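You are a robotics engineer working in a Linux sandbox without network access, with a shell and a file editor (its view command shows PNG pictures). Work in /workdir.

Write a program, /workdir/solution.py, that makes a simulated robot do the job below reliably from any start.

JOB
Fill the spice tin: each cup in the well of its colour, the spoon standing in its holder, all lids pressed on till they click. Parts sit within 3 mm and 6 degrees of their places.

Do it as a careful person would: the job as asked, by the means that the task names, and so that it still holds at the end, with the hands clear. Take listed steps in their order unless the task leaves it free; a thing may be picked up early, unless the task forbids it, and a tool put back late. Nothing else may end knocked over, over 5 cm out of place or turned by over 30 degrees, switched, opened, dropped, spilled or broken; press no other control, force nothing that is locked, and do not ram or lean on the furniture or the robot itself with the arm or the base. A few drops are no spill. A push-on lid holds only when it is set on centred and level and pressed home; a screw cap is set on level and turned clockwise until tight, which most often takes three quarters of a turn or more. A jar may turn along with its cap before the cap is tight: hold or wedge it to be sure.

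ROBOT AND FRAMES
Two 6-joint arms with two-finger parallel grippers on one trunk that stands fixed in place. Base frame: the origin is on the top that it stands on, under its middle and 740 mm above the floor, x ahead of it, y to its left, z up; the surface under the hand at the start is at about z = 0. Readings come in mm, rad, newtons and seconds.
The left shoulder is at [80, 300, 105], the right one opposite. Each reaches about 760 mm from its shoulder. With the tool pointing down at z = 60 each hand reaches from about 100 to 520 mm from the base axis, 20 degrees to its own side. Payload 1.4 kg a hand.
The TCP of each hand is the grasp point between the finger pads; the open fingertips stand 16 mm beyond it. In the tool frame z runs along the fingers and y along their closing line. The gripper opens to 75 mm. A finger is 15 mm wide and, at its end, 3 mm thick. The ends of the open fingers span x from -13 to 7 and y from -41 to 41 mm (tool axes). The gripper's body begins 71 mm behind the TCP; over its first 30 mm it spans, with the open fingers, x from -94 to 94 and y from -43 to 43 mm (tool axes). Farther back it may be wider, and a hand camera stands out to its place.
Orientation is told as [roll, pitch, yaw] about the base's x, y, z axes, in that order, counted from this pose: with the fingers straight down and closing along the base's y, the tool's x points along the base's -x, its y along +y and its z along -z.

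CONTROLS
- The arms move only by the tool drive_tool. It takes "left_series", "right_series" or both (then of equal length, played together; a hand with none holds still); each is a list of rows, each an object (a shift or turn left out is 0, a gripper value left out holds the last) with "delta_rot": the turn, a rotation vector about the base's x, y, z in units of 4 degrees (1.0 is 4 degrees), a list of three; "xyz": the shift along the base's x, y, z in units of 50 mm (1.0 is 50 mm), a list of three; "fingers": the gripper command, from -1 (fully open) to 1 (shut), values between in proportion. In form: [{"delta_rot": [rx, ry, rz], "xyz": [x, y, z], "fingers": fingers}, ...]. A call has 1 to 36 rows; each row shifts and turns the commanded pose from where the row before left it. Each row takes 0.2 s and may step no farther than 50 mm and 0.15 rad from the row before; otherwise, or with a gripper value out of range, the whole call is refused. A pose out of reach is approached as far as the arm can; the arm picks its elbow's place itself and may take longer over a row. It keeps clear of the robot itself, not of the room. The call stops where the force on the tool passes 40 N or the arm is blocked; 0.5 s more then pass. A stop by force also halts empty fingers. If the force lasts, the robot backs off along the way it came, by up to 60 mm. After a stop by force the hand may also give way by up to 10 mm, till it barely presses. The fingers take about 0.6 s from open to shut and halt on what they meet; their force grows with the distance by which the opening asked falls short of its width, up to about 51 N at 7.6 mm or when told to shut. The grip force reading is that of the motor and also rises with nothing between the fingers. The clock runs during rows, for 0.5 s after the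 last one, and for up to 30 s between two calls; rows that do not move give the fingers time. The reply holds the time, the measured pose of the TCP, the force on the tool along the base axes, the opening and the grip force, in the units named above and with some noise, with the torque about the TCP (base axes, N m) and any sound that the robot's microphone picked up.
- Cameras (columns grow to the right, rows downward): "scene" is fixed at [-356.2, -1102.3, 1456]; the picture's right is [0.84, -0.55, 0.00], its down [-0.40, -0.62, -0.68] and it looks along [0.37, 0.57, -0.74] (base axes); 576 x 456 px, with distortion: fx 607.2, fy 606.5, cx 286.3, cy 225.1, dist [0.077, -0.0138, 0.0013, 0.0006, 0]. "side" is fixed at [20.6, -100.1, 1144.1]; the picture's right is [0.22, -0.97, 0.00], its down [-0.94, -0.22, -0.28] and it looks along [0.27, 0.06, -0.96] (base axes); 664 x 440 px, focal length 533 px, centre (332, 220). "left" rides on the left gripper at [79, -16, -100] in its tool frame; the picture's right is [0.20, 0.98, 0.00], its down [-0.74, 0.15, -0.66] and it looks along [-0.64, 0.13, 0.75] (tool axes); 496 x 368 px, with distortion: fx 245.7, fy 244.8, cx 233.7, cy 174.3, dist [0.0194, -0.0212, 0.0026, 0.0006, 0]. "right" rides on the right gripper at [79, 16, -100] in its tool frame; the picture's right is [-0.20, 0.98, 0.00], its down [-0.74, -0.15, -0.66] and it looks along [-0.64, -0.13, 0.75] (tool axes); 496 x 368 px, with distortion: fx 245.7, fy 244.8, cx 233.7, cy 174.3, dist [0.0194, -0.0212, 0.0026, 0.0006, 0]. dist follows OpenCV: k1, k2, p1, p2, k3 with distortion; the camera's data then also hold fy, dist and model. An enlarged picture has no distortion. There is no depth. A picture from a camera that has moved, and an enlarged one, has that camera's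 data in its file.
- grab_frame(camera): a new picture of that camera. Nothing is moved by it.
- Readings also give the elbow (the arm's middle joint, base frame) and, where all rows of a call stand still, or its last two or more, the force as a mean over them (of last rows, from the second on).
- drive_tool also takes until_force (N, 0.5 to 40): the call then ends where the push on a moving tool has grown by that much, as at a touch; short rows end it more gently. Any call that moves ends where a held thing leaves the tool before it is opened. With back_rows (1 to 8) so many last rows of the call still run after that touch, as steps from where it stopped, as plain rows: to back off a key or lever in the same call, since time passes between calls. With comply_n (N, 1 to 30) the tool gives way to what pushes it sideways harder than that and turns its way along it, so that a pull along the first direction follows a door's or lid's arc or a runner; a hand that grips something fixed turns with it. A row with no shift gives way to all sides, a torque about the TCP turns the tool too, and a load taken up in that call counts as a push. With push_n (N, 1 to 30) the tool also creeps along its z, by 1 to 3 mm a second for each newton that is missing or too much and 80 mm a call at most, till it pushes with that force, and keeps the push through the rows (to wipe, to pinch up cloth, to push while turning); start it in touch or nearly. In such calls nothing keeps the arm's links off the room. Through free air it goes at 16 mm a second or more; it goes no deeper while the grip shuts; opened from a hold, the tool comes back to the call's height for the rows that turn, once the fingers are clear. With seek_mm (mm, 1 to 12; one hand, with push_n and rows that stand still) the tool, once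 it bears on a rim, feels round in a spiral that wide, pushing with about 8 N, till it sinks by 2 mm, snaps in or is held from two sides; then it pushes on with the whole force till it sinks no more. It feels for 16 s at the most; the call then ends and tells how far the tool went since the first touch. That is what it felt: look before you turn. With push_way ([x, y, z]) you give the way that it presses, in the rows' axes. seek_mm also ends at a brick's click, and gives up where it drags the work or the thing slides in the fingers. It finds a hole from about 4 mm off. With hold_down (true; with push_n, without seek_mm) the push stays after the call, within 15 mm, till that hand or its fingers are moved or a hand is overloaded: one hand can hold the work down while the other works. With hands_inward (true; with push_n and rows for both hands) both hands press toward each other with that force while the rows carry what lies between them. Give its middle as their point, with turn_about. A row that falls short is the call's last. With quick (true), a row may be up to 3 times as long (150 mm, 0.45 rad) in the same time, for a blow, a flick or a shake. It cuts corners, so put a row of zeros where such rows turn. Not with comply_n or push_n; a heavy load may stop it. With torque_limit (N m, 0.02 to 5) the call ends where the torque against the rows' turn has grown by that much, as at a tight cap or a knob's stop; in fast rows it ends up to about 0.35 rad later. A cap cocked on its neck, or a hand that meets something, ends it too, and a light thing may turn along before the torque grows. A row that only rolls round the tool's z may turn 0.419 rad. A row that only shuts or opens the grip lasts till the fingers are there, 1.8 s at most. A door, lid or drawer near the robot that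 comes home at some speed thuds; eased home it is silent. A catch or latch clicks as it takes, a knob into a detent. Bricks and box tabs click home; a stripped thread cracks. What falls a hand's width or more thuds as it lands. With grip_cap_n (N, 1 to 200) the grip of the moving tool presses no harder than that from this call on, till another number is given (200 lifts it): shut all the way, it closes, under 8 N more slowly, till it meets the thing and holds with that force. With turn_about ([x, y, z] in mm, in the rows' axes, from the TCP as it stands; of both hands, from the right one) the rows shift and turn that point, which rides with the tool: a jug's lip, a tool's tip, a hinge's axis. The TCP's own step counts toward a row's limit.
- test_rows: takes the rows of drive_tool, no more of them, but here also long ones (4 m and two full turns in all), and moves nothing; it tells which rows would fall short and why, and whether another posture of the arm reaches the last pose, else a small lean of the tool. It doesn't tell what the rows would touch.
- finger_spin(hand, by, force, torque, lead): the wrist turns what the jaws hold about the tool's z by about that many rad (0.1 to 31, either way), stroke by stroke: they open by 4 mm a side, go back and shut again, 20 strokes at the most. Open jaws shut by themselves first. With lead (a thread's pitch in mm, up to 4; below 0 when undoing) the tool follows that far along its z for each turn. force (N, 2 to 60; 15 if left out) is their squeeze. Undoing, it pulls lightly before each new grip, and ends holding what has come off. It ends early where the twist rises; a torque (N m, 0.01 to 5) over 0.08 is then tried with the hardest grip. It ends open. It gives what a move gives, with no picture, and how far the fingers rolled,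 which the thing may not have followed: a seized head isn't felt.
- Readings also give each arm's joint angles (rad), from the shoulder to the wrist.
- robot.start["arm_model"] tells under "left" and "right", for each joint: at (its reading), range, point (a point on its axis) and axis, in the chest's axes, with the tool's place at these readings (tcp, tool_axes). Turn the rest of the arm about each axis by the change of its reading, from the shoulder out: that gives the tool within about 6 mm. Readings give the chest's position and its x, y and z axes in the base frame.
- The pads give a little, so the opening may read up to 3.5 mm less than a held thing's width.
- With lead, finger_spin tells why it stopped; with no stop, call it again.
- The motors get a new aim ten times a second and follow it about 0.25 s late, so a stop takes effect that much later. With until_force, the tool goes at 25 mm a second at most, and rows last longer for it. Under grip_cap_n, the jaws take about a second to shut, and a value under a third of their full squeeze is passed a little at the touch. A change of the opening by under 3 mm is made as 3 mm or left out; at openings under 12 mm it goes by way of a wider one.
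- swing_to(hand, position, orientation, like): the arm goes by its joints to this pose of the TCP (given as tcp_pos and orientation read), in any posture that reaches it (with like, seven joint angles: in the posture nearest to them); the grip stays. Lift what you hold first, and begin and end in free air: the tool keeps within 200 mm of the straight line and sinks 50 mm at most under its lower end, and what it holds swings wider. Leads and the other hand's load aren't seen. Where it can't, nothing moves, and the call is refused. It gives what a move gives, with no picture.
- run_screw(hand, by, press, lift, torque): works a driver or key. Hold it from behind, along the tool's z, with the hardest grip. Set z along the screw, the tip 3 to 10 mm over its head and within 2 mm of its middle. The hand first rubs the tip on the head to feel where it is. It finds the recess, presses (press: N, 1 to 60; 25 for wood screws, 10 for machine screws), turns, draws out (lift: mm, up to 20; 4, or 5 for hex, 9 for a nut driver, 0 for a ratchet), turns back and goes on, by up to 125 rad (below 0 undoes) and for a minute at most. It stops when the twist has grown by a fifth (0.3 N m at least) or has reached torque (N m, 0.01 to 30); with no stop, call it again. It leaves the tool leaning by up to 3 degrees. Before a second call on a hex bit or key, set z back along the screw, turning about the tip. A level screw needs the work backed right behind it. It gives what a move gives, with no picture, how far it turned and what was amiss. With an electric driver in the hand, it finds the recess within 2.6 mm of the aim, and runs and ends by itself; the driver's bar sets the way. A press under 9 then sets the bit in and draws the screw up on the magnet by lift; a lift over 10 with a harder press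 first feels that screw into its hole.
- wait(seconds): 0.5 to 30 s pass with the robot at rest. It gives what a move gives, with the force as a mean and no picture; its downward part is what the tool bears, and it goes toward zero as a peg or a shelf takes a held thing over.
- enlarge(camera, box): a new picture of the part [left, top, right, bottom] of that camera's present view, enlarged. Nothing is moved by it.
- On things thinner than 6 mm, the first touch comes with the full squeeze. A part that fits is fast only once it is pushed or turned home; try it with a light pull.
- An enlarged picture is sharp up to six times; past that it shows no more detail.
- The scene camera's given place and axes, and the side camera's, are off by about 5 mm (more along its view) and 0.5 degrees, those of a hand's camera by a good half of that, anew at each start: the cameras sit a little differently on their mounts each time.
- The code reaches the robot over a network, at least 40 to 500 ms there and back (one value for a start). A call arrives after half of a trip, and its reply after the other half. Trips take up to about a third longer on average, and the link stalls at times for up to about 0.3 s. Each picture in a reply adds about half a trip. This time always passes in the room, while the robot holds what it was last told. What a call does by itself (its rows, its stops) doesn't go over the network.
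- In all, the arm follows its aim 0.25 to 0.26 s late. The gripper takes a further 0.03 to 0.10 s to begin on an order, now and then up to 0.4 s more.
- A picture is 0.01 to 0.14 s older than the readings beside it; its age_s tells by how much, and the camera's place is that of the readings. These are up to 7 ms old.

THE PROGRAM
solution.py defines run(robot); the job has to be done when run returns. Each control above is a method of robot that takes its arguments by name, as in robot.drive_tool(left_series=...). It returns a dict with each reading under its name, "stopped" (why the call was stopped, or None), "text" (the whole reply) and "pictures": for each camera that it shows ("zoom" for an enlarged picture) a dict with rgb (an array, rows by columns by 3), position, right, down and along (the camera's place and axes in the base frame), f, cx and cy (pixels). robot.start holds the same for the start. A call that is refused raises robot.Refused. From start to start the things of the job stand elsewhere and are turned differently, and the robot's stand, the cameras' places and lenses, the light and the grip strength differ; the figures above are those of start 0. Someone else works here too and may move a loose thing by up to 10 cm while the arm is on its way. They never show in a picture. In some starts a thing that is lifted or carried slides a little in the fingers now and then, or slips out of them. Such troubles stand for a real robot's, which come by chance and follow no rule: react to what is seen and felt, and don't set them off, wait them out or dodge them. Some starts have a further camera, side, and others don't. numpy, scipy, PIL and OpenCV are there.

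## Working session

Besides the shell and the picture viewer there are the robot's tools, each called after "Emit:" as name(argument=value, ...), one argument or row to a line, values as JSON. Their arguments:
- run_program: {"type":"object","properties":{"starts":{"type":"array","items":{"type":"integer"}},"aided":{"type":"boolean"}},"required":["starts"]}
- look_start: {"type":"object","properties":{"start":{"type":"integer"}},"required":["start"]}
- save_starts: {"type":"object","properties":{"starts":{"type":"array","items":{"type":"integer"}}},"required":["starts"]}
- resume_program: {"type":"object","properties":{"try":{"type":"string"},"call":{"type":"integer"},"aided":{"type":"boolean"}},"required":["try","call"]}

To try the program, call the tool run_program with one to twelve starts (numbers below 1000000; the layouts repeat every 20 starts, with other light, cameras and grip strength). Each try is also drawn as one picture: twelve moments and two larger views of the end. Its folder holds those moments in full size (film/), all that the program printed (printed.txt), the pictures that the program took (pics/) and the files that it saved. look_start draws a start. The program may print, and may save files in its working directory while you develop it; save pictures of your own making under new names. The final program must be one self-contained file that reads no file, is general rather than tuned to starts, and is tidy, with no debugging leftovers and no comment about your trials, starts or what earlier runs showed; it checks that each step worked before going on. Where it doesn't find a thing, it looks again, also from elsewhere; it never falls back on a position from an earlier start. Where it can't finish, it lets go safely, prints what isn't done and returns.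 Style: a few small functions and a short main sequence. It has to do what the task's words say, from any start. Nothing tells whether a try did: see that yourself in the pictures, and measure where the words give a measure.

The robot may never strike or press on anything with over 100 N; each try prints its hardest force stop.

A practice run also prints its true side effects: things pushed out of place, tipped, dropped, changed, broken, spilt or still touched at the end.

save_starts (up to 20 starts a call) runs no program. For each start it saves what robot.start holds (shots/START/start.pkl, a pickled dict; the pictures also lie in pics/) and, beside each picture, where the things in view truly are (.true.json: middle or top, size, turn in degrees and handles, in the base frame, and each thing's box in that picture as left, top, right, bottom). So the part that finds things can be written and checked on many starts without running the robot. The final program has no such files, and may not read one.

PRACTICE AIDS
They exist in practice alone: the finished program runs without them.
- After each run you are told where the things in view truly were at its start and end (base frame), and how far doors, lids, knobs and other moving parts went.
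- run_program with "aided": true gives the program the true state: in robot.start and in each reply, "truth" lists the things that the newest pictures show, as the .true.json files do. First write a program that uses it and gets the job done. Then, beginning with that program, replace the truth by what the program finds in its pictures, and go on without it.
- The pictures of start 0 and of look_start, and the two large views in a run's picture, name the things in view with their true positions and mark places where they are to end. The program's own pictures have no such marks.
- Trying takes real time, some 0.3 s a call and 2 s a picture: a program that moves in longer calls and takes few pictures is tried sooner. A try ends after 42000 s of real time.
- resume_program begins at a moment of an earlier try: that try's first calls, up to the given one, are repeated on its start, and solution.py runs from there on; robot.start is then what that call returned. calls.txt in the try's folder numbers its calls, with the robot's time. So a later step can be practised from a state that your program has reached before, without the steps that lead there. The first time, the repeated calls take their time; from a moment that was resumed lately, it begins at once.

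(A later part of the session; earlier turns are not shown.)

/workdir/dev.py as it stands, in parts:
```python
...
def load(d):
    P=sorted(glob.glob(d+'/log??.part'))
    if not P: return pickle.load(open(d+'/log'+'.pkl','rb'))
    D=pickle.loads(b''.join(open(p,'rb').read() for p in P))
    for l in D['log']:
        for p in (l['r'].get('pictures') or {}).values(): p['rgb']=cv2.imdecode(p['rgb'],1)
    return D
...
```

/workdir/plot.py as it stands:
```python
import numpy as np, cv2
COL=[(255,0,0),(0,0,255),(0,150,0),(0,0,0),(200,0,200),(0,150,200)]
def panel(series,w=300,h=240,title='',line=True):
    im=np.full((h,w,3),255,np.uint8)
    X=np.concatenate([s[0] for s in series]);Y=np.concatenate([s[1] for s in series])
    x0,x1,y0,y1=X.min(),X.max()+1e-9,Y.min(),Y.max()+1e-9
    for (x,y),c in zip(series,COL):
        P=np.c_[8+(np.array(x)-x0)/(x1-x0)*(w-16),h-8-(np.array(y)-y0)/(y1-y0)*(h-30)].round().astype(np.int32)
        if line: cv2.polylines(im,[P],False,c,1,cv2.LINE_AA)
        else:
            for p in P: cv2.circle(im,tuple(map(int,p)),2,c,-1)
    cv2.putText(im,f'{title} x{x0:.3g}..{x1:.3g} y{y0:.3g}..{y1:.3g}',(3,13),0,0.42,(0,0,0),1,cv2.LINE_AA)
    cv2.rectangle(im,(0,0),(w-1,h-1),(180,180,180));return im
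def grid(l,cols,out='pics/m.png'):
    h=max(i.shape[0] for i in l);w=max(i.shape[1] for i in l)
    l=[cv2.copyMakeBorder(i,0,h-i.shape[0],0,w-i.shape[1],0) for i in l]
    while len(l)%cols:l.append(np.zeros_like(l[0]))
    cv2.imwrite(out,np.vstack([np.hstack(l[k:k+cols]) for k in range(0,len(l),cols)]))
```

```bash
cd /workdir && cat src/h_job.py src/m_main.py
```

```text
# ---------------------------------------------------------------- finding things

SWEEP = [(250, -270, -70), (290, -130, -70), (310, 40, -70), (330, -40, 70), (310, 150, 70), (260, 320, 70)]


def lookouts(arm, shift=(0, 0)):
    """Poses from which the arm's camera overlooks its side of the table."""
    places = [(np.array([x + shift[0], arm.chain.base[1] + y + shift[1], 135]), yaw) for x, y, yaw in SWEEP]
    return [(place, tool_axes(yaw, 8)) for place, yaw in places
            if place[1] < 480 and arm.reaches(place, tool_axes(yaw, 8))]


def survey(scene):
    """Sweep each camera over the table: once to see how it sits on its hand, and back to see what is where."""
    for arm in (scene.right, scene.left):
        make_way(scene, arm)
        stations, views = lookouts(arm), []
        for place, axes in stations[1:]:
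            arm.swing(place, axes)
            views.append(scene.frame(arm))
        balance(arm, views)
        calibrate(arm, views)
        for place, axes in stations[::-1]:
            arm.swing(place, axes)
            scene.look(arm)
            scene.spots |= {spot for spot in Plan(scene.frame(arm), 0).bare_table() if 170 < spot[0] < 450}
        note("mount", arm.mount, np.degrees(rotvec(arm.skew)), arm.shift)
    on_tray = [thing.place for thing in scene.loose() if thing.place[1] > find(scene, "tin").place[1] + 100]
    scene.spots |= {tuple(((a + b) / 2).round()) for a, b in itertools.combinations_with_replacement(on_tray, 2)}
    note("survey", len(scene.things), [thing.name for thing in scene.things if thing.proof < 1])


def look_around(scene, name):
    """Look from place after place, beginning where such a thing was last seen; yield the arm that has looked."""
    last, stations = at_height(scene.last_seen.get(name, scene.right.place), 135), []
    for arm in (scene.right, scene.left):
        yaw = bearing(last - arm.chain.base)
        stations += [(arm, last - back * heading(yaw), tool_axes(yaw, 15)) for back in (0, 45)]
        stations += [(arm, *pose) for shift in ((0, 0), (-70, 65), (30, -60)) for pose in lookouts(arm, shift)]
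    for arm, place, axes in sorted(stations, key=lambda station: apart(station[1], last)):
        if not arm.held and arm.reaches(place, axes) and room_to_robot(scene, arm, place, axes, 15) > 0:
            make_way(scene, arm)
            arm.swing(place, axes, opening=FULL_OPEN)
            scene.look(arm)
            note("search", name, place)
            yield arm


def search(scene, name):
    """Look around till such a thing is known. A cup that is not seen standing anywhere may have fallen over."""
    for fallen in (False, True) if name in WELLS else (False,):
        for arm in look_around(scene, name):
            cup = fallen and not scene.known(name) and spot_fallen_cup(scene.frame(arm), scene.loose())
            if cup:
                attempt("a fallen cup", stand_up, scene, cup)
            if scene.known(name):
                return
            if astray(scene, name):
                raise Trouble(f"the {name} has fallen into the tin")
    raise Trouble(f"the {name} is not to be found")


def find(scene, name):
    """A loose thing of that name, well seen and near the right arm. If none is known, the cameras search for one."""
    if not scene.known(name):
        search(scene, name)
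    return max(scene.known(name), key=lambda each: (min(each.proof, 1.2), -apart(each.place, scene.right.chain.base)))


def relay(scene, thing, goal, leans):
    """If it helps, move the thing to a free spot from which the right hand can take it to its goal."""
    def awkward(spot):
        right, left = apart(spot, scene.right.chain.base), apart(spot, scene.left.chain.base)
        return max(right, left - 60) + 2 * max(240 - right, 0) - 3 * min(room_at(scene, thing, spot), 30)

    for spot in sorted(free_spots(scene, thing), key=awkward)[:5]:
        for arm in (scene.left, scene.right) if plan_grasp(scene, scene.right, thing, spot, goal, leans) else ():
            grasp = plan_grasp(scene, arm, thing, thing.place, spot, ANY_LEAN)
            if grasp:
                note("relay", thing.name, thing.place, spot, grasp.lean, arm.side)
                pick(scene, thing, grasp)
                set_down(scene, arm, spot, arm.grasp.leave)
                return True
    return False


def astray(scene, name):
    """The thing of that name that an earlier try has left in the tin, if there is one."""
    return next((thing for thing in scene.packed(name) if not thing.seated), None)


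def fetch(scene, name, goal):
    """Pick a thing up with the right hand, in such a way that it can be set down at `goal`."""
    thing = astray(scene, name) or find(scene, name)
    for leans in LEANS:
        grasp = plan_grasp(scene, scene.right, thing, thing.pose()[0], goal, leans)
        if grasp is None and thing.parent is None and relay(scene, thing, goal, leans):
            grasp = plan_grasp(scene, scene.right, thing, thing.place, goal, ANY_LEAN)
        if grasp:
            note("fetch", name, thing.pose()[0], grasp.lean)
            pick(scene, thing, grasp)
            return thing
    thing.proof = 0            # it may be no such thing at all
    raise Trouble(f"there is no way to move the {name}")


# ---------------------------------------------------------------- the steps

def sits_right(thing, seat):
    """Whether a thing that has just been seen is upright at its seat, a place in its parent's frame."""
    off, tilt = thing.place - seat, np.degrees(np.hypot(*thing.axes[:2, 2]))
    note("seated", thing.name, off, tilt, true(None, thing))
    if np.hypot(*off[:2]) < 3.5 and off[2] < 3.5 and tilt < 6:
        thing.place, thing.axes, thing.seated = at_height(thing.place, seat[2]), turned(yaw_of(thing.axes)), True
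    return thing.seated


def check_seat(scene, arm, thing, seat):
    rise_clear(scene, arm)
    as_left = poses([thing])
    if thing not in scene.look(arm, thing) or not sits_right(thing, seat):
        put(as_left)                # the next look is not to start from what may be a wrong fit
        raise Trouble(f"the {thing.name} does not sit right")


def review(scene, name, base, seat):
    """Look from elsewhere at a thing that an earlier try has left in the tin, and return it."""
    thing = astray(scene, name)
    if thing:
        thing.attach(base)
        thing.place, thing.axes = at_height(thing.place, min(thing.place[2], seat[2] + 3)), turned(yaw_of(thing.axes))
        make_way(scene, scene.right)
        overlook(scene, scene.right, thing, thing.pose()[0], 50)
    return thing


def sits_after_all(scene, name, seat):
    thing = review(scene, name, find(scene, "tin"), seat)
    return thing is not None and sits_right(thing, seat)


def overlook(scene, arm, thing, point, least, yaws=None):
    """Look at a thing from at least so far before and above a point of it, toward the first of `yaws` that will do."""
    yaws = bearing(point - arm.chain.base) + np.array([0, 25, -25, 50, -50]) if yaws is None else yaws
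    for yaw, distance in itertools.product(yaws, range(least, 340, 10)):
        tcp = at_height(point - distance * heading(yaw), np.clip(distance + 10, 145, 190))
        if arm.reaches(tcp, tool_axes(yaw, 33)):
            arm.swing(tcp, tool_axes(yaw, 33))
            return expect(scene, arm, thing)
    raise Trouble(f"the {arm.side} hand cannot get a view of the {thing.name}")


def line_up(scene, arm, view):
    """Correct the hand's place by where its camera shows the holder and the rim just behind it."""
    points, ways = open_edges(view, scene.tin, scene.things)
    distance = np.linalg.norm(points - scene.tin.world(HOLDER), axis=1)
    if (distance < 7).sum() > 10:           # else the tin's wall hides the holder
        arm.adjust(-seek(view, points[distance < 32], ways[distance < 32], 14))


def tip_shows_wrongly(spoon, tin, brass):
    """Whether there is brass where the holder ought to hide the spoon's tip."""
    tip, mouth = spoon.world(UP), tin.world(HOLDER)
    inside = apart(tip, mouth) < 4 and tip[2] < mouth[2] - 5.5
    return inside and sample(brass.lab, brass.pixels(tip)[None, None]).max() > 60


def watch(scene, arm, helper):
    """See the held spoon's handle and the holder from two sides, since one camera cannot tell depth finely enough."""
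    spoon, tin, views = arm.held, scene.tin, [scene.frame(arm), scene.frame(helper)]
    points = np.vstack([spoon.corners(4), tin.world(HOLDER + 12 * heading(np.arange(0, 360, 30)) - 10 * UP)])
    near, far = ((scene.close_up(view, points) + [view])[0] for view in views)
    brass = brass_only(near), brass_only(far)
    support = fit([views[1], far], [tin], {tin: ([0, 0, 1], [1, 1, 0])}, scene.things)
    pinch, handle = spoon.parent, Thing("handle", HANDLE, np.zeros(3), parent=spoon)
    for _ in range(2):
        line_up(scene, arm, near)
        was, sight = pinch.place, unit(pinch.place - near.place)
        support.update(fit(brass, [handle], {pinch: ([3, 3, 3], [10, 0.7, 10])}, [tin],
                           blurs=(8, 6, 5, 4, 3, 3, 2, 2, 1, 1, 0.5)))
        deeper = sight * (sight @ (pinch.place - was))        # an error of the arm rather than of the grip
        pinch.place = pinch.place - deeper
        arm.adjust(arm.axes @ deeper)
    note("watch", np.array(list(support.values())) * 100, arm.shift, [bool(tip_shows_wrongly(spoon, tin, view)) for view in brass])
    if min(support.values()) < 0.5 or not holds(arm, spoon):
        raise Trouble("the spoon is not seen at its holder")
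    if any(tip_shows_wrongly(spoon, tin, view) for view in brass):
        raise Trouble("the spoon's tip is not where it seemed to be")


def plan_spoon(scene, spoon, goal):
    """No hand can take the spoon over from the other, so one has to lean far enough to reach both ends."""
    for lean, (arm, yaw) in itertools.product(range(15, 70, 5), ((scene.left, -90), (scene.right, 90))):
        grasp = plan_grasp(scene, arm, spoon, spoon.pose()[0], goal, (lean,), yaw + yaw_of(spoon.pose()[1]))
        if grasp:
            return grasp
    raise Trouble("there is no way to move the spoon")


def fetch_spoon(scene):
    """Pick the spoon up, unless a hand holds it already; return the arm that has it."""
    for arm in (scene.left, scene.right):
        if arm.held:
            return arm
    spoon = astray(scene, "spoon") or find(scene, "spoon")
    grasp = plan_spoon(scene, spoon, find(scene, "tin").world(HOLDER - 10 * UP))
    make_way(scene, grasp.arm)
    overlook(scene, grasp.arm, spoon, spoon.pose()[0], 50)
    pick(scene, spoon, grasp)
    return grasp.arm


def stand_spoon(scene):
    """One hand sets the handle into the mouth of the holder and lets it slide home; the other one watches."""
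    seat = at_height(HOLDER, 12)
    if sits_after_all(scene, "spoon", seat):
        return
    arm = fetch_spoon(scene)
    spoon, grasp, helper, tin = arm.held, arm.grasp, scene.other(arm), find(scene, "tin")
    make_way(scene, arm)
    overlook(scene, arm, tin, tin.world(HOLDER), 170)
    mouth = tin.world(HOLDER)
    carry(arm, mouth, grasp.leave)
    across = np.arange(72, 135, 12) if helper is scene.right else -np.arange(66, 105, 12)
    overlook(scene, helper, tin, mouth, 170, yaw_of(grasp.leave) + across)
    arm.adjust(tin.world(HOLDER) - mouth)           # both hands now count from the same mouth
    scene.last_look.pop(arm)
    arm.land(*holding_pose(arm, at_height(tin.world(HOLDER), 58), grasp.leave), spoon.grip.carry - 58)
    watch(scene, arm, helper)
    insert(arm, tin, HOLDER - 6 * UP, 5, 0.9, lambda: watch(scene, arm, helper))
    let_go(arm, tin, 15)
    spoon.place = seat
    rise_clear(scene, arm)
    check_seat(scene, helper, spoon, seat)
    park(scene, helper)


def plan_twist(scene, spoon):
    """How the right hand can pinch the standing spoon's bowl and turn it square.

    A pinch on its faces is best, as it pulls a bowl that stands askew into line; else its edges have to do."""
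    arm, foot, off = scene.right, spoon.pose()[0], wrap(yaw_of(spoon.axes))
    for (across, askew), lean in itertools.product(((90, 15), (90, 30), (0, 0)), (25, 30, 20, 35, 15)):
        yaw = yaw_of(scene.tin.axes) + across
        take, leave = tool_axes(yaw + off - askew, lean), tool_axes(yaw, lean)
        grasp = Grasp(arm, foot, foot, yaw, lean, np.array([-1.5, 0, 16]), take, leave)
        tcp = pinch_place(spoon, grasp)
        if all(arm.reaches(tcp + UP * rise, axes) and room_to_robot(scene, arm, tcp, axes, lean) > 0
               for axes, rise in ((take, headroom(spoon)), (take, 0), (leave, 0), (leave, 25))):
            return grasp
    raise Trouble("there is no way to turn the spoon")


def twist(arm, grasp):
    """Pinch lightly, turn about the pinch point, and let go."""
    opening = arm.width
    try:
        arm.grip(0, grip_cap_n=8)
        note("pinched", arm.width, true_spoon())
        if not 2 < arm.width < 17:
            raise Trouble("the fingers missed the spoon")
        arm.swing(arm.world(grasp.pad) - grasp.leave @ grasp.pad, grasp.leave)
        note("turned", arm.width, true_spoon())
    finally:
        arm.grip(opening)


def square_spoon(scene):
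    """Turn the standing spoon till its bowl faces the middle of the tin."""
    arm, tin, spoon = scene.right, find(scene, "tin"), scene.packed("spoon")[0]
    make_way(scene, arm)
    for _ in range(2):
        grasp = plan_twist(scene, spoon)
        arm.swing(pinch_place(spoon, grasp) + UP * headroom(spoon), grasp.take, opening=25)
        expect(scene, arm, tin)
        scene.look(arm, spoon)
        note("twist", grasp.lean, grasp.yaw, yaw_of(tin.axes), wrap(yaw_of(spoon.axes)), true_spoon())
    straddle(scene, spoon, grasp)
    twist(arm, grasp)
    note("twisted", wrap(yaw_of(arm.axes) - yaw_of(tin.axes)), tin.local(arm.world(grasp.pad)))
    spoon.axes = np.eye(3)
    rise_clear(scene, arm)
    expect(scene, arm, spoon)
    note("squared", np.degrees(rotvec(spoon.axes)), true_spoon())
    if abs(wrap(yaw_of(spoon.axes))) > 9:
        raise Trouble("the spoon does not face the middle of the tin")


def seat_cup(scene, name):
    arm, tin, seat = scene.right, find(scene, "tin"), WELLS[name] + UP * 4
    if sits_after_all(scene, name, seat):
        return
    cup = fetch(scene, name, tin.world(seat))
    carry_over(scene, arm, tin.world(seat))
    insert(arm, tin, seat, 7.7, 1.3, lambda: check_hold(scene, arm, tin))
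    let_go(arm, tin, 61)
    check_seat(scene, arm, cup, seat)


def press_on(scene, name, base, seat, depth):
    """Set a lid on, let go of its knob, and press beside the knob till it clicks."""
    arm, tin, lid = scene.right, find(scene, "tin"), astray(scene, name)
    if not (lid and arm.clicked):
        review(scene, name, base, seat)
        lid = fetch(scene, name, base.world(seat))
        carry_over(scene, arm, base.world(seat))
        insert(arm, base, seat + UP, depth, 1.0, lambda: check_hold(scene, arm, tin))
        let_go(arm, base, lid.grip.width + 6)
        arm.lift(-6)
        arm.press((10, 16, 22, 28, 33))
        rise_clear(scene, arm)
    if not arm.clicked:
        raise Trouble(f"the {name} did not click")
    lid.parent, lid.place, lid.axes, lid.seated = base, seat, np.eye(3), True


def close_cup(scene, name):
    press_on(scene, "lid", scene.packed(name)[0], UP * 37, 5)


def close_tin(scene):
    press_on(scene, "big lid", scene.tin, UP * 41, 8)


# ---------------------------------------------------------------- the job

def recover(scene, arm, keep_spoon):
    """After a trouble: note what has slipped out, raise the hand, and stand down what it still holds."""
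    thing = arm.held
    if thing and (arm.clicked or not holds(arm, thing)):
        over_tin = scene.tin and apart(thing.pose()[0], scene.tin.place) < TIN.radius
        let_go(arm, scene.tin if over_tin else None, thing.grip.width + 5)
        if not over_tin:
            scene.forget(thing)
    rise_clear(scene, arm)
    if arm.held:
        arm.lift(max(headroom(thing), 0))
        if not (keep_spoon and thing.name == "spoon"):
            put_away(scene, arm)
    elif thing:
        scene.look(arm)


def attempt(label, action, *arguments):
    """Tell whether the action came off."""
    try:
        action(*arguments)
        return True
    except Trouble as trouble:
        report(f"Trouble with {label}: {trouble}")
        return False


def persist(scene, label, step, *arguments):
    """Do a step, trying again after troubles; tell whether it got done."""
    for tries_left in range(5, -1, -1):
        if attempt(label, step, scene, *arguments):
            note("DONE", label)
            return True
        for arm in (scene.left, scene.right):
            if not any(attempt("recovering", recover, scene, arm, tries_left > 0) for _ in range(3)):
                return False
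    return False


def park_both(scene):
    park(scene, scene.left)
    park(scene, scene.right)


def job_steps():
    """The spoon is squared twice, since the fingers brush it as they set in the cups beside it."""
    return ([("the survey", survey), ("the spoon", stand_spoon), ("squaring the spoon", square_spoon)]
            + [(f"the {name} cup", seat_cup, name) for name in WELLS]
            + [("squaring the spoon again", square_spoon)]
            + [(f"the lid of the {name} cup", close_cup, name) for name in WELLS]
            + [("the big lid", close_tin)])


def run(robot):
    scene, undone, stuck = Scene(robot), [], False
    for label, step, *arguments in job_steps():
        if stuck or not persist(scene, label, step, *arguments):
            undone.append(label)
            stuck |= step is not square_spoon          # no other step builds on that one
    persist(scene, "parking", park_both)
    print("Not done: " + ", ".join(undone) if undone else "The tin is filled and closed.")
```

View /workdir/pics/m.jpg

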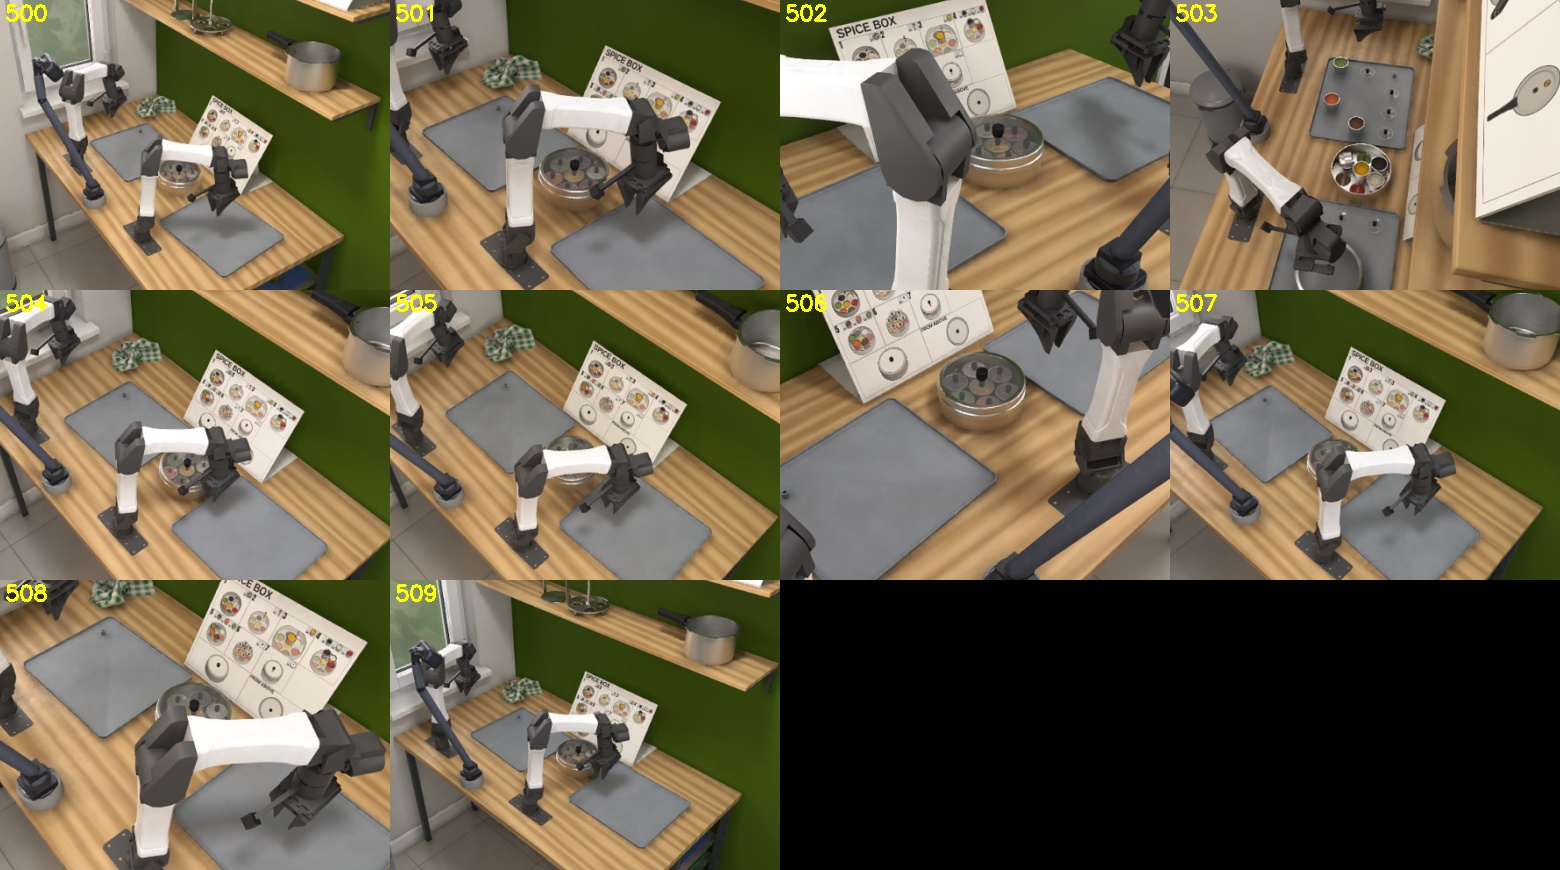

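```bash
cd /workdir && cat src/d_sight.py src/c_things.py; cat t67.py; ls runs | tail -30
```

```text
# ---------------------------------------------------------------- pictures

class View(Body):
    """A picture from a hand's camera. It is good for as long as that hand stands still."""

    def __init__(self, arm, picture):
        axes = Rotation.from_matrix(np.array([picture[key] for key in ("right", "down", "along")]).T).as_matrix()
        super().__init__((picture["position"] - arm.read_tcp) @ arm.read_axes + arm.mount,
                         arm.read_axes.T @ axes, arm)
        self.focal = np.array([picture["f"], picture.get("fy", picture["f"])])
        self.centre = np.array([picture["cx"], picture["cy"]]) - 0.5
        self.rgb = np.minimum(picture["rgb"] * arm.gain / 255, 1)
        self.size = self.rgb.shape[1::-1]
        if "dist" in picture:
            lens = np.vstack([np.c_[np.diag(self.focal), self.centre], UP])
            maps = cv2.initUndistortRectifyMap(lens, np.array(picture["dist"]), None, lens, self.size, cv2.CV_32F)
            self.rgb = np.clip(cv2.remap(self.rgb, *maps, cv2.INTER_CUBIC, borderMode=cv2.BORDER_REPLICATE), 0, 1)
        self.lab = cv2.cvtColor(self.rgb, cv2.COLOR_RGB2Lab)
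        self.free = self.past_hand()

    def past_hand(self):
        """Mask of the pixels that the camera's own gripper does not cover."""
        free = np.ones(self.size[::-1], np.uint8)
        finger = np.vstack([FINGER, [[7, 0, -62], [7, 30, -62], [-60, 0, -50]]])
        palm = np.array([[-60, -150, -38], [-60, 150, -38], [0, 150, -90], [0, -150, -90]])
        for part in both_fingers(finger, self.parent.width) + [palm]:
            cv2.fillConvexPoly(free, cv2.convexHull(self.pixels(self.parent.world(part)).astype(np.int32)), 0)
        rim = 2 * int(self.focal[0] / 130) + 3
        return cv2.erode(free, np.ones((rim, rim)), borderValue=0).astype(np.float32)

    def pixels(self, points):
        local = self.local(points)
        return local[..., :2] / np.maximum(local[..., 2:], 1) * self.focal + self.centre

    def shows(self, points):
        return sample(self.free, self.pixels(points)[None])[0] > 0.9


def sample(image, pixels):
    return cv2.remap(image, pixels.astype(np.float32), None, cv2.INTER_LINEAR)


def open_edges(view, thing, things):
    """The thing's edges that nothing hides in the view."""
    eye, axes = view.pose()[0], thing.pose()[1]
    points, ways = thing.edges(thing.local(eye))
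    points = thing.world(points)
    seen = view.shows(points)
    for other in things:
        seen &= ~other.hides(points, eye, -0.4 if other is thing else 0.8)
    return points[seen], ways[seen] @ axes.T


def edge_errors(view, points, ways, blur):
    """How far the picture's edges lie beside these, how sure that is, and which way that is measured."""
    across = unit(np.cross(ways, points - view.pose()[0]))
    spots = view.pixels(points)
    along = unit(view.pixels(points + 0.1 * ways) - spots)
    normal = along[:, ::-1] * [1, -1]
    scale = ((view.pixels(points + 0.1 * across) - spots) * normal).sum(1) / 0.1      # pixels to a mm
    spread = np.maximum(blur * np.abs(scale), 0.6)[:, None]
    steps = np.arange(-(3 * spread.max() + 2).round(), 3 * spread.max() + 2, 0.5)
    lines = spots[:, None] + steps[:, None] * normal[:, None]
    colours = sum(sample(view.lab, lines + k * along[:, None]) for k in (-1, 0, 1)) / 3
    slope = 2 * np.linalg.norm(gaussian_filter1d(colours, 1.2, axis=1, order=1), axis=2)
    left, middle, right = slope[:, :-2], slope[:, 1:-1], slope[:, 2:]
    peak = (middle > left) & (middle >= right) & (sample(view.free, lines[:, 1:-1]) > 0.9)
    where = steps[1:-1] + 0.25 * np.clip((left - right) / np.minimum(left + right - 2 * middle, -1e-6), -1, 1)
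    weight = peak * middle ** 2 / (middle ** 2 + 9) * np.exp(-0.5 * (where / spread) ** 2)
    total = weight.sum(1)
    return (weight * where).sum(1) / (total + 1e-9) / scale, total / (total + 0.15), across


def fit(views, things, freedom, screens=(), blurs=(3, 2.2, 1.6, 1.2, 0.9, 0.7, 0.5, 0.4, 0.4)):
    """Move bodies till the things' edges match the views; tell for each thing how much of it and its load matches.

    `freedom` gives, for each body that may move, how unsure its turn and its place are."""
    sure = np.concatenate([1 / (np.r_[np.radians(turn), shift] + 1e-5) ** 2 for turn, shift in freedom.values()])
    moved, support = np.zeros(len(sure)), {}
    for blur in blurs:
        normal, pull = np.diag(sure), -sure * moved
        support = {thing: np.zeros(2) for thing in things}
        for view, thing in itertools.product(views, things):
            points, ways = open_edges(view, thing, screens)
            if len(points) < 3:
                continue
            errors, weights, across = edge_errors(view, points, ways, blur)
            for carrier in filter(thing.rides_on, things):
                support[carrier] += weights.sum(), len(points)
            rows = np.hstack([(int(thing.rides_on(body)) - view.rides_on(body)) * leverage(body, points, across)
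                              for body in freedom])
            weights = weights / (0.5 + blur) ** 2
            normal += rows.T @ (weights[:, None] * rows)
            pull += rows.T @ (weights * errors)
        step = np.linalg.solve(normal, pull)
        moved += step
        for body, change in zip(freedom, step.reshape(-1, 6)):
            body.axes, body.place = rot(change[:3]) @ body.axes, body.place + change[3:]
    return {thing: matched / max(count, 25) for thing, (matched, count) in support.items()}


def poses(bodies):
    return {body: (body.place, body.axes) for body in bodies}


def put(saved):
    for body, pose in saved.items():
        body.place, body.axes = pose


def leverage(body, points, across):
    """How a turn and a shift of the body, in its parent's axes, move points along `across`."""
    axes = np.eye(3) if body.parent is None else body.parent.pose()[1]
    return np.hstack([np.cross(points - body.pose()[0], across) @ axes, across @ axes])


def edge_matches(view, points, ways, shifts, blur=1):
    """For each shift, how many of these edge points it lays on edges of the picture."""
    normal = 1.5 * blur * unit(view.pixels(points + 0.1 * ways) - view.pixels(points))[:, ::-1] * [1, -1]
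    spots, smooth = view.pixels(points + shifts[:, None]), cv2.GaussianBlur(view.lab, None, blur)
    strength = ((sample(smooth, spots + normal) - sample(smooth, spots - normal)) ** 2).sum(2)
    return (strength / (strength + 50) * sample(view.free, spots)).sum(1)


def seek(view, points, ways, reach):
    """The shift across the line of sight, up to `reach`, that lays edges best on those of the picture."""
    if len(points) < 10:
        return np.zeros(3)
    sight = unit(points.mean(0) - view.pose()[0])
    aside, steps = unit(np.cross(sight, UP)), np.linspace(-reach, reach, 81)
    shifts = np.array(list(itertools.product(steps, steps))) @ [aside, np.cross(aside, sight)]
    return shifts[np.argmax(edge_matches(view, points, ways, shifts) / (4 * reach + np.linalg.norm(shifts, axis=1)))]


def calibrate(arm, views):
    """Find where the camera truly sits, from the outline of the fingers in pictures of different scenes."""
    view = views[-1]
    view.lab = cv2.cvtColor(np.max([each.rgb for each in views], axis=0), cv2.COLOR_RGB2Lab)
    view.free, before = np.ones_like(view.free), view.place
    fit([view], [Fingers(arm)], {view: ([0, 0, 0], [4, 4, 4])}, blurs=(5, 5, 4, 3, 2, 1.5, 1, 0.7, 0.5))
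    arm.mount = arm.mount + view.place - before


# ---------------------------------------------------------------- the things

# A shape has its origin in the middle of its foot. Rings are round edges: (x, y, z, radius, side), where side
# is 0 for all round, 1 for the near side alone and -1 for the far side. Tubes are its bulk: (x, y, bottom, top,
# inner radius, outer radius). Posts are tubes whose sides show.
Shape = collections.namedtuple("Shape", "rings tubes posts radius height grip")
# The height and the width at which a thing is pinched; the points (x, z in the tool frame) that may pinch it; the
# height at which its foot travels, above all that it passes over even as the arm sags; and how far ahead of its
# seat it is aimed, since the soft wrist lets it slide off one side of a rim more readily than off the other.
Grip = collections.namedtuple("Grip", "height width pads carry ahead")
TRAY = 4.0
WELLS = {"turmeric": np.zeros(3), "urad": 61.3 * heading(-30), "mustard": 61.3 * heading(30),
         "chilli": 61.3 * heading(-90), "cumin": 61.3 * heading(-150), "fennel": 61.3 * heading(90),
         "masoor": 61.3 * heading(150)}          # in the order of the instruction sheet
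HOLDER = np.array([82.2, 0.0, 29.3])              # the mouth of the spoon's holder
TIN = Shape([(x, y, 11.7, 25.7, 0) for x, y, _ in WELLS.values()]
            + [(0, 0, 50, 96, 0), (0, 0, 50, 95, 0), (82.2, 0, 28.6, 3.25, 0), (82.2, 0, 29, 5.5, -1)],
            [(0, 0, 0, 50, 95, 96)], [(82.2, 0, 12, 28.5, 0, 5.8)], 96, 50, None)
CUP = Shape([(0, 0, 42, 28, 0), (0, 0, 42, 26.5, 0)], [(0, 0, 0, 42, 0, 28)], [], 28, 42,
            Grip(38.5, 56, [(-1, 10), (-3.5, 10), (-5.5, 10), (1.5, 10)], 78, 0))
FALLEN_CUP = Shape([(0, 0, -5, 28, 0), (0, 0, 19, 28, 1), (0, 0, 37, 24, 0)], [],       # counted from near its mouth
                   [(0, 0, -5, 19, 0, 28), (0, 0, 25, 37, 0, 24)], 30, 37, Grip(0, 56, [(1, 10)], 90, 0))
LID = Shape([(0, 0, 6, 29, 0), (0, 0, 3.6, 25.3, 0), (0, 0, 6.8, 4.6, 1), (0, 0, 23.5, 5.65, -1)], [],
            [(0, 0, 11, 22.5, 0, 6)], 29, 24, Grip(17, 12, [(1, 10)], 80, 0.7))
BIG_LID = Shape([(0, 0, 30.4, 85.2, 0), (0, 0, 28, 95.3, -1), (0, 0, 12.3, 96.2, 1), (0, 0, 9.5, 98.2, 1),
                 (0, 0, 31.4, 11.1, 1), (0, 0, 51.5, 12.2, -1)], [(0, 0, 0, 28, 88, 95.3)],
                [(0, 0, 35, 50.5, 0, 12.6)], 100, 52, Grip(43, 25, [(1, 10)], 98, 0))
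SPOON = Shape([(0, 0, 0, 2.5, 1)], [(0, 0, 36, 51, 0, 2)], [(0, 0, 0, 32, 0, 2.5)], 8, 53,
              Grip(43, 6, [(-2, 7)], 72, -0.7))
HANDLE = SPOON._replace(rings=[(0, 0, 0, 2, 1)], tubes=[], posts=[(0, 0, 0.6, 25, 0, 2.5)])
SPOON_IN_STAND = SPOON._replace(rings=[(0, 0, 0, 6.8, 1), (0, 0, 15.9, 3.76, 0), (0, 0, 15.9, 6.8, -1)],
                                posts=[(0, 0, 0, 15.5, 0, 6.8), (0, 0, 16, 32, 0, 2.5)])
# The spoon's bowl is hollow toward -x: the middle of its rim, its depth and half axes, and its back against its rim.
BOWL, BOWL_SIZE, BOWL_BACK = np.array([-1.9, 0, 42.9]), np.array([4.5, 8.0, 10.4]), 0.52
FINGER = np.array([[-39.4, 1, -26.1], [-5.7, 0, 15.9], [6.7, 0, 16], [7.2, 2.7, 17.1], [7.3, 7.7, -11],
                   [7.3, 19.6, -39.4]])           # outline from the camera's side; y counts from the pad


def both_fingers(points, opening):
    return [(points + [0, opening / 2, 0]) * [1, side, 1] for side in (1, -1)]


def stroke(start, end, count):
    """Points along a straight edge, and its direction at each."""
    parts = (np.arange(count)[:, None] + 0.7) / (count + 0.4)
    return start + parts * (end - start), np.tile(unit(end - start), (count, 1))


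class Thing(Body):
    def __init__(self, name, shape, place, axes=np.eye(3), parent=None, vote=1.0):
        super().__init__(place, axes, parent)
        self.name, self.shape, self.grip = name, shape, shape and shape.grip
        self.votes = collections.Counter({name: vote})      # how clearly the views speak for each name
        self.proof = 0.0                                    # how much of it has matched, summed over all views
        self.seated = False                                 # whether it has been seen to sit right in the tin

    def corners(self, margin):
        """Points all round its foot and its top."""
        circle = (self.shape.radius + margin) * heading(np.arange(0, 360, 30))
        return self.world(np.vstack([circle, circle + UP * self.shape.height]))

    def overlaps(self, other):
        """Whether the two stand where both cannot."""
        mine, theirs = self.pose()[0], other.pose()[0]
        return abs(mine[2] - theirs[2]) < 20 and apart(mine, theirs) < self.shape.radius + other.shape.radius - 12

    def gap(self, points):
        """How near the points come to it, or to the room under it."""
        points, gaps = self.local(points), []
        for x, y, _, top, inner, outer in self.shape.tubes + self.shape.posts:
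            reach = np.linalg.norm(points[:, :2] - [x, y], axis=1)
            aside, above = np.maximum(inner - reach, reach - outer), points[:, 2] - top
            gaps.append(np.where((aside > 0) & (above > 0), np.hypot(aside, above), np.maximum(aside, above)).min())
        return min(gaps)

    def edges(self, eye):
        """Points and directions of the edges that may show from `eye`; all in the thing's frame."""
        found = []
        for x, y, z, radius, side in self.shape.rings:
            angles = np.linspace(-180, 180, int(12 * np.sqrt(radius)), endpoint=False)
            angles = angles[side * heading(angles)[:, 0] >= 0.45 * abs(side)] + bearing(eye - [x, y, 0])
            found.append(([x, y, z] + radius * heading(angles), heading(angles + 90)))
        for x, y, bottom, top, _, radius in self.shape.posts:
            for side in radius * heading(bearing(eye - [x, y, 0]) + np.array([-90, 90])):
                found.append(stroke(side + [x, y, bottom], side + [x, y, top], int((top - bottom) / 2) + 1))
        return [np.vstack(part) for part in zip(*found)]

    def hides(self, points, eye, margin):
        """Which points it hides from `eye`, if it were thicker by `margin`."""
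        points, eye = self.local(points), self.local(eye)
        hidden, rays = np.zeros(len(points), bool), eye - points
        for x, y, bottom, top, inner, outer in self.shape.tubes + self.shape.posts:
            ends = (np.array([[bottom - margin], [top + margin]]) - points[:, 2]) / (rays[:, 2] + 1e-6)
            first, last = np.sort(np.clip(ends, 0, 1), axis=0)
            start, way = points[:, :2] - [x, y], rays[:, :2]
            closest = np.clip(-(start * way).sum(1) / (way * way).sum(1), first, last)
            reach = np.linalg.norm(start + np.array([closest, first, last])[..., None] * way, axis=2)
            hidden |= (last > first) & (reach[0] < outer + margin) & (reach.max(0) > inner + margin)
        return hidden


class Spoon(Thing):
    def edges(self, eye):
        """Those of its handle, and of the rim and the flat back of its bowl."""
        found, circle = [super().edges(eye)], np.roll(heading(np.arange(-60, 241, 12)), 1, axis=1)
        wall_shows = (circle + [1 - BOWL_BACK, 0, 0]) @ ((eye - BOWL) / BOWL_SIZE) > 1
        for depth, size, face_shows in ((0, 1, eye[0] < 0), (1, BOWL_BACK, eye[0] > 0)):
            points = circle[wall_shows | face_shows]
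            ways = unit(np.cross([1, 0, 0], points) * BOWL_SIZE)
            found.append((BOWL + (size * points + [depth, 0, 0]) * BOWL_SIZE, ways))
        return [np.vstack(part) for part in zip(*found)]


class Fingers(Thing):
    def __init__(self, arm):
        super().__init__("fingers", None, np.zeros(3), parent=arm)

    def edges(self, eye):
        found = [stroke(start, end, count) for outline in both_fingers(FINGER, self.parent.width)
                 for start, end, count in zip(outline, outline[1:], (12, 3, 2, 8, 10))]
        return [np.vstack(part) for part in zip(*found)]


from t66 import *
for d in map(int,sys.argv[1:]):
    E=[]
    for c in SP:
        S,a,V,sp=make(c)
        if c['run']=='053s414': S.look(a,S.tin)
        sp.axes=turned(c['yaw']+d);ok=sp in S.look(a,sp);E.append(wrap(yaw_of(sp.axes)-c['yaw']) if ok else 999)
    print(d,np.percentile(np.abs(E),[50,80,95]),[(i,round(e)) for i,e in enumerate(E) if abs(e)>9])
053_start415
053_start416
053_start417
053_start418
053_start419
053_start420
053_start422
053_start426
054_start414
054_start422
055_start422
055_start430
055_start431
055_start432
055_start433
055_start434
055_start435
055_start436
055_start437
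055_start438
056_start500
056_start501
056_start502
056_start503
056_start504
056_start505
056_start506
056_start507
056_start508
056_start509
```

```bash
cd /workdir && cat t66.py pn.py; grep -n "brass" src/e_spot.py; sed -n '/^def brass_only/,/^def spot_fallen/p' src/e_spot.py | head -60; ls runs/056_start504 ; grep -n "grip_cap_n\": 8\|grip_cap_n=8\|'grip_cap_n': 8" runs/056_start504/calls.txt | cut -c1-150; head -3 runs/056_start504/calls.txt | cut -c1-250
```

```text
from t65 import *
def pic(n):
    f=glob.glob(f'runs/053_start414/pics/{n}_*.png')[0];j=json.load(open(f[:-3]+'json'));j['rgb']=cv2.imread(f)[...,::-1].copy();j['position']=np.array(j['position']);return j
def fake(c,n,yaw):
    c=dict(c,run='053s414',n=n,yaw=yaw,zoom=pic(n));r=dict(c['r']);p0,p=r['pictures']['right'],pic(n-1-(n==539))
    A=lambda p:np.array([p[k] for k in('right','down','along')]).T
    R=Rotation.from_matrix(A(p)@A(p0).T);r['right_tcp_pos']=p['position']+R.apply(np.array(r['right_tcp_pos'])-p0['position'])
    r['right_orientation']=(R*Rotation.from_euler('xyz',r['right_orientation'])).as_euler('xyz');r['pictures']={'right':p}
    S=Scene(Fake(c['start']));q=S.right.chain.nearest(r['right_tcp_pos'],Rotation.from_euler('xyz',r['right_orientation']).as_matrix()@DOWN)[0]
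    j=np.zeros(7);j[JOINTS]=q;r['right_joint angles']=j;c['r']=r;return c
SP=[c for i,c in enumerate(SP) if i not in(1,2,5,6,10,11,15)]+[fake(SP[51],539,-3),fake(SP[51],543,-3),fake(SP[51],546,-3),fake(SP[51],553,-91)]
if __name__=='__main__':
  res=collections.defaultdict(list)
  for i,c in enumerate(SP):
    S,a,V,sp=make(c)
    if c['run']=='053s414': S.look(a,S.tin)
    S.look(a,sp);e=wrap(yaw_of(sp.axes));B=brass_only(V[1]);line=''
    for name,views in(('plain',[V[1]]),('brass',[B]),('both',[V[1],B])):
        R=[]
        for y in range(0,360,30):
            sp.axes=turned(y+11);s=fit(views,[sp],{sp:([4,4,15],[1,1,1]) if sys.argv[1:] else ([4,4,15],[0,0,0])},S.things)[sp];sp.place=at_height(HOLDER,12) if sys.argv[1:] else sp.place;R.append((s,wrap(yaw_of(sp.axes)-c['yaw'])))
        good=max([r for r in R if abs(r[1])<20],default=(0,99));near=max([r for r in R if 20<=abs(r[1])<=120],default=(0,99));far=max([r for r in R if abs(r[1])>120],default=(0,99));res[name].append((good[0],good[1],near[0],far[0]))
        line+=' | %.2f@%d %.2f@%d %.2f'%(*good,*near,far[0])
    if c['run']=='053s414': print(c['n'],'look gives',round(e),line)
  for k,v in res.items():
    v=np.array(v);print(k,'good',np.percentile(v[:,0],[0,10,50]),'err',np.percentile(np.abs(v[:,1]),[50,90,100]),'margin near',np.percentile(v[:,0]-v[:,2],[0,5,20,50]),'far',np.percentile(v[:,0]-v[:,3],[0,5,20,50]))
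"""pn.py RUN cols scale n n n ... : montage of chosen pictures"""
import glob,cv2,os,sys
from plot import grid
run=sys.argv[1].replace('s','_start');s=float(sys.argv[3]);out=[]
F={int(os.path.basename(f).split('_')[0]):f for f in glob.glob(f'runs/{run}/pics/*.png')}
for n in map(int,sys.argv[4:]):
    im=cv2.resize(cv2.imread(F[n]),None,fx=s,fy=s,interpolation=cv2.INTER_AREA);cv2.putText(im,str(n),(5,18),0,.6,(0,0,255),2);out.append(im)
grid(out,int(sys.argv[2]),'pics/m.jpg')
26:def brassiness(tint):
27:    """About 0.7 for brass, 0.2 for wood and 0 for steel."""
31:def brass_only(view):
32:    """The view as a grey picture in which brass alone is bright."""
34:    view.lab = 150 * np.dstack([np.clip(cv2.medianBlur(brassiness(tints(view.rgb)), 5), 0.3, 0.5)] * 3)
38:def brass_in_bowl(brass, spoon):
39:    """Square mm of brass within the outline of the spoon's bowl, less those of all else."""
40:    eye = spoon.local(brass.pose()[0])
42:    outline = brass.pixels(spoon.world(points[points[:, 2] > BOWL[2] - BOWL_SIZE[2]]))
43:    inside = cv2.fillConvexPoly(np.zeros(brass.size[::-1]), cv2.convexHull(outline.astype(np.int32)), 1)
44:    return (inside * np.sign(brass.lab[..., 0] - 60)).sum() * (np.linalg.norm(eye - BOWL) / brass.focal[0]) ** 2
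170:    for place, width, area, tint, around in plan.blobs(brassiness(plan.tint) > 0.42):
def brass_only(view):
    """The view as a grey picture in which brass alone is bright."""
    view = copy.copy(view)
    view.lab = 150 * np.dstack([np.clip(cv2.medianBlur(brassiness(tints(view.rgb)), 5), 0.3, 0.5)] * 3)
    return view


def brass_in_bowl(brass, spoon):
    """Square mm of brass within the outline of the spoon's bowl, less those of all else."""
    eye = spoon.local(brass.pose()[0])
    points = spoon.edges(eye)[0]
    outline = brass.pixels(spoon.world(points[points[:, 2] > BOWL[2] - BOWL_SIZE[2]]))
    inside = cv2.fillConvexPoly(np.zeros(brass.size[::-1]), cv2.convexHull(outline.astype(np.int32)), 1)
    return (inside * np.sign(brass.lab[..., 0] - 60)).sum() * (np.linalg.norm(eye - BOWL) / brass.focal[0]) ** 2


class Plan:
    """A view redrawn as from straight above, true to scale for what lies at height z."""

    def __init__(self, view, z):
        self.eye, axes = view.pose()
        steps = np.arange(-210, 210, CELL)
        middle = self.eye + 100 * unit(at_height(axes[:, 2], 0))
        self.points = np.dstack(np.meshgrid(middle[0] + steps, middle[1] + steps, z))
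        pixels = view.pixels(self.points)
        self.free = (sample(view.free, pixels) > 0.9) & (unit(self.eye - self.points)[..., 2] > 0.46)
        self.lab, rgb = sample(view.lab, pixels), sample(view.rgb, pixels)
        self.tint = tints(rgb)
        self.unclipped = tints(np.where(rgb > 0.97 * np.minimum(view.parent.gain, 1), rgb * CLIPPED, rgb))

    def roundness(self, radius):
        """For each place, how much of a circle round it lies on edges."""
        smooth = cv2.GaussianBlur(self.lab, None, 0.7)
        across, down = (cv2.Sobel(smooth, -1, *way) / 8 for way in ((1, 0), (0, 1)))
        xx, yy, xy = (across ** 2).sum(2), (down ** 2).sum(2), (across * down).sum(2)
        steps = CELL * np.arange(-int(radius / CELL) - 4, int(radius / CELL) + 5)
        x, y = np.meshgrid(steps, steps)
        ring = np.exp(-0.5 * ((np.hypot(x, y) - radius) / 1.5) ** 2)
        ring, twice, weight = ring / ring.sum(), 2 * np.arctan2(y, x), self.free / (xx + yy + 4)
        edge = spread((xx - yy) * weight, ring * np.cos(twice)) + spread(2 * xy * weight, ring * np.sin(twice))
        return edge / np.maximum(spread(self.free, ring), 0.6)

    def discs(self, radius):
        """Name, place and vote of the round patches that have a spice's colour. A shaded one has less of a vote."""
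        score, found = self.roundness(radius), []
        cells = np.argwhere((score > 0.5) & (score == cv2.dilate(score, disc(40))))
        for cell in sorted(map(tuple, cells), key=lambda cell: -score[cell]):
            tint, around = (self.tint_near(self.points[cell], *reach) for reach in ((0, 19), (30, 38)))
            unshaded = tint - [0, 0, (around[2] + 0.8) / 2]
            off, name = min((np.linalg.norm((unshaded - TINTS[name]) / TINT_SPREAD), name) for name in TINTS)
            if off < 4 and name in WELLS and np.linalg.norm((tint - around) / TINT_SPREAD) > 0.9:
                found.append((name, self.points[cell], (4 - off) * np.exp(tint[2])))
        return found

    def bare_table(self):
        """Places, 20 mm apart, with nothing but the table's wood all round them."""
        wood = (np.abs(cv2.medianBlur(self.tint, 5) - TINTS["wood"]) < [0.12, 0.2, 1]).all(2) & self.free
        places = self.points[cv2.erode(wood.astype(np.uint8), disc(96), borderValue=0) > 0]
        return {tuple(place) for place in 20 * np.round(places[(np.abs(wrap(places, 20)) < 2).all(1)] / 20)}

calls.txt
film
film.png
pics
printed.txt
solution.py
1 2.5 s drive_tool
2 6.8 s drive_tool
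3 7.2 s grab_frame
```

```bash
cd /workdir && cat t65.py; python - <<'E'
import glob,json,os
for run in ('056_start504','056_start509'):
    L=[]
    for f in sorted(glob.glob(f'runs/{run}/pics/*zoom*.json'),key=lambda f:int(os.path.basename(f).split('_')[0])):
        j=json.load(open(f));L.append((int(os.path.basename(f).split('_')[0]),round(j['f']),[round(v) for v in j['position']]))
    print(run,' '.join(f'{a}:{b}' for a,b,c in L))
E
```

```text
from show import *
SP=[c for f in sorted(glob.glob('col/col_0[45]*.pkl')) for c in pickle.load(open(f,'rb'))[0]]
def make(c):
    S=Scene(Fake(c['start']))
    for a in(S.left,S.right): a.read(c['r'])
    restore(S,c['state']);a=getattr(S,c['side']);V=[View(a,c['r']['pictures'][a.side]),View(a,c['zoom'])]
    S.frame=lambda a:V[0];S.close_up=lambda v,p:V[1:]
    return S,a,V,S.packed('spoon')[0]
if __name__=='__main__':
    out=[]
    for c in SP:
        S,a,V,sp=make(c);b=wrap(yaw_of(sp.axes));S.look(a,sp);e=wrap(yaw_of(sp.axes))
        u=V[1].pixels(sp.world(UP*40)).astype(int);h=int(16*V[1].focal[0]/np.linalg.norm(V[1].pose()[0]-sp.world(UP*40)))
        im=cv2.resize(cv2.getRectSubPix((255*V[1].rgb[...,::-1]**.8).astype(np.uint8),(2*h,2*h),tuple(map(float,u))),(140,140))
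        view=wrap(bearing(sp.pose()[0]-V[1].pose()[0])-yaw_of(S.tin.axes))
        cv2.putText(im,'%d t%d e%d'%(len(out),c['yaw'],e),(2,11),0,.4,(0,0,255),1);cv2.putText(im,'v%d'%(view-c['yaw']),(2,135),0,.4,(0,0,255),1);out.append(im)
    grid(out,11,'pics/m.jpg')
056_start504 73:1220 76:586 80:732 85:733 89:771 95:387 100:554 105:488 106:1232 117:668 118:1231 122:819 123:1220 128:1232 134:881 138:910 142:828 150:867 153:702 157:639 161:629 167:626 175:622 180:622 183:631 187:666 192:726 195:658 200:626 210:705 214:725 218:648 222:606 227:606 231:606 234:606 238:672 241:744 245:649 249:618 254:618 260:614 266:614 270:622 274:698 277:748 280:649 285:640 289:618 294:614 302:610 306:614 309:613 313:709 317:732 320:644 324:614 329:618 335:610 339:614 342:618 346:693 351:732 354:644 358:618 368:699 372:708 375:649 379:622 385:618 388:622 392:622 395:622 399:709 402:777 406:694 410:678 414:649 419:645 422:645 433:649 436:653 440:733 445:938 449:909 452:836 459:865 464:918 468:917 472:828 476:847 483:867 488:909 492:899 495:842 503:876 508:918 512:910 515:843 522:867 528:910 532:916 535:843 542:867 547:900 551:910 555:843 562:876 566:737 569:694 573:679 578:694 586:678 589:674 597:744 600:683 604:678 608:669 613:684 621:668 624:664 632:756 635:716 639:714 644:722 647:714 651:711 660:713 663:710 667:734 676:720 681:743 684:710 688:700 692:684 697:684 702:682 708:674 711:678 721:771 724:673 728:689 732:668 741:767 745:762 748:705 753:684 758:689 763:678 769:684 772:679 781:798 784:683 788:694 793:679 802:767 806:769 809:688 813:668 818:674 823:669 827:674 831:670 839:762 842:694 846:678 851:679 856:674 859:674
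056_start509 73:1220 76:583 80:708 85:709 89:746 95:376 100:583 105:480 106:1218 114:649 115:1218 126:640 127:1218 131:813 132:1220 137:1220 143:864 147:882 150:813 155:820 163:827 167:891 172:864 175:820 183:851 187:891 192:857 195:835 199:820 207:834 211:891 216:864 219:798 227:835 230:666 233:644 238:631 242:606 248:606 260:601 263:606 267:662 272:704 275:631 279:602 289:666 293:648 297:626 301:626 305:606 310:606 318:597 321:606 325:647 329:703 332:626 336:626 340:606 346:602 349:602 352:602 356:678 359:717 362:636 367:646 371:623 376:618 379:622 382:623 387:699 390:708 393:622 397:602 402:597 406:594 414:594 417:602 421:685 426:714 429:609 433:594 442:638 447:696 450:629 454:714 457:622 461:622 465:602 471:598 476:598 480:602 483:602 487:693 491:738 494:664 498:658 502:627 507:618 515:623 519:622 522:622 526:709 530:891 534:891 537:813 545:824 549:910 553:883 556:799 563:824 568:910 572:870 575:813 582:843 586:910 590:890 593:813 601:819 605:901 609:873 612:802 619:828 622:745 625:664 630:654 635:654 638:649 644:649 647:654 655:744 658:658 662:658 667:640 672:649 677:635 681:635 684:636 692:725 695:684 699:674 705:678 712:669 720:664 726:664 729:668 739:677 742:678 746:678 750:694 759:659 763:713 766:689 771:683 775:678 779:663 784:678 789:679 793:667 801:664 804:674 814:698 817:656 821:673 825:669 834:703 838:713 841:678 845:654 851:656 858:644 864:644 867:644 876:720 879:639 883:640 887:654 891:643 901:732 905:688 908:678 912:659 917:663 924:644 928:650 931:654 940:751 943:678 947:659 952:664 957:664 967:663 970:663
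```

```bash
cd /workdir && python pn.py 056s504 4 0.8 142 150 445 452 459 483 503 562 && cp pics/m.jpg pics/m1.jpg && python pn.py 056s509 4 0.8 163 183 207 227 545 563 582 619
```

```text
(no output)
```

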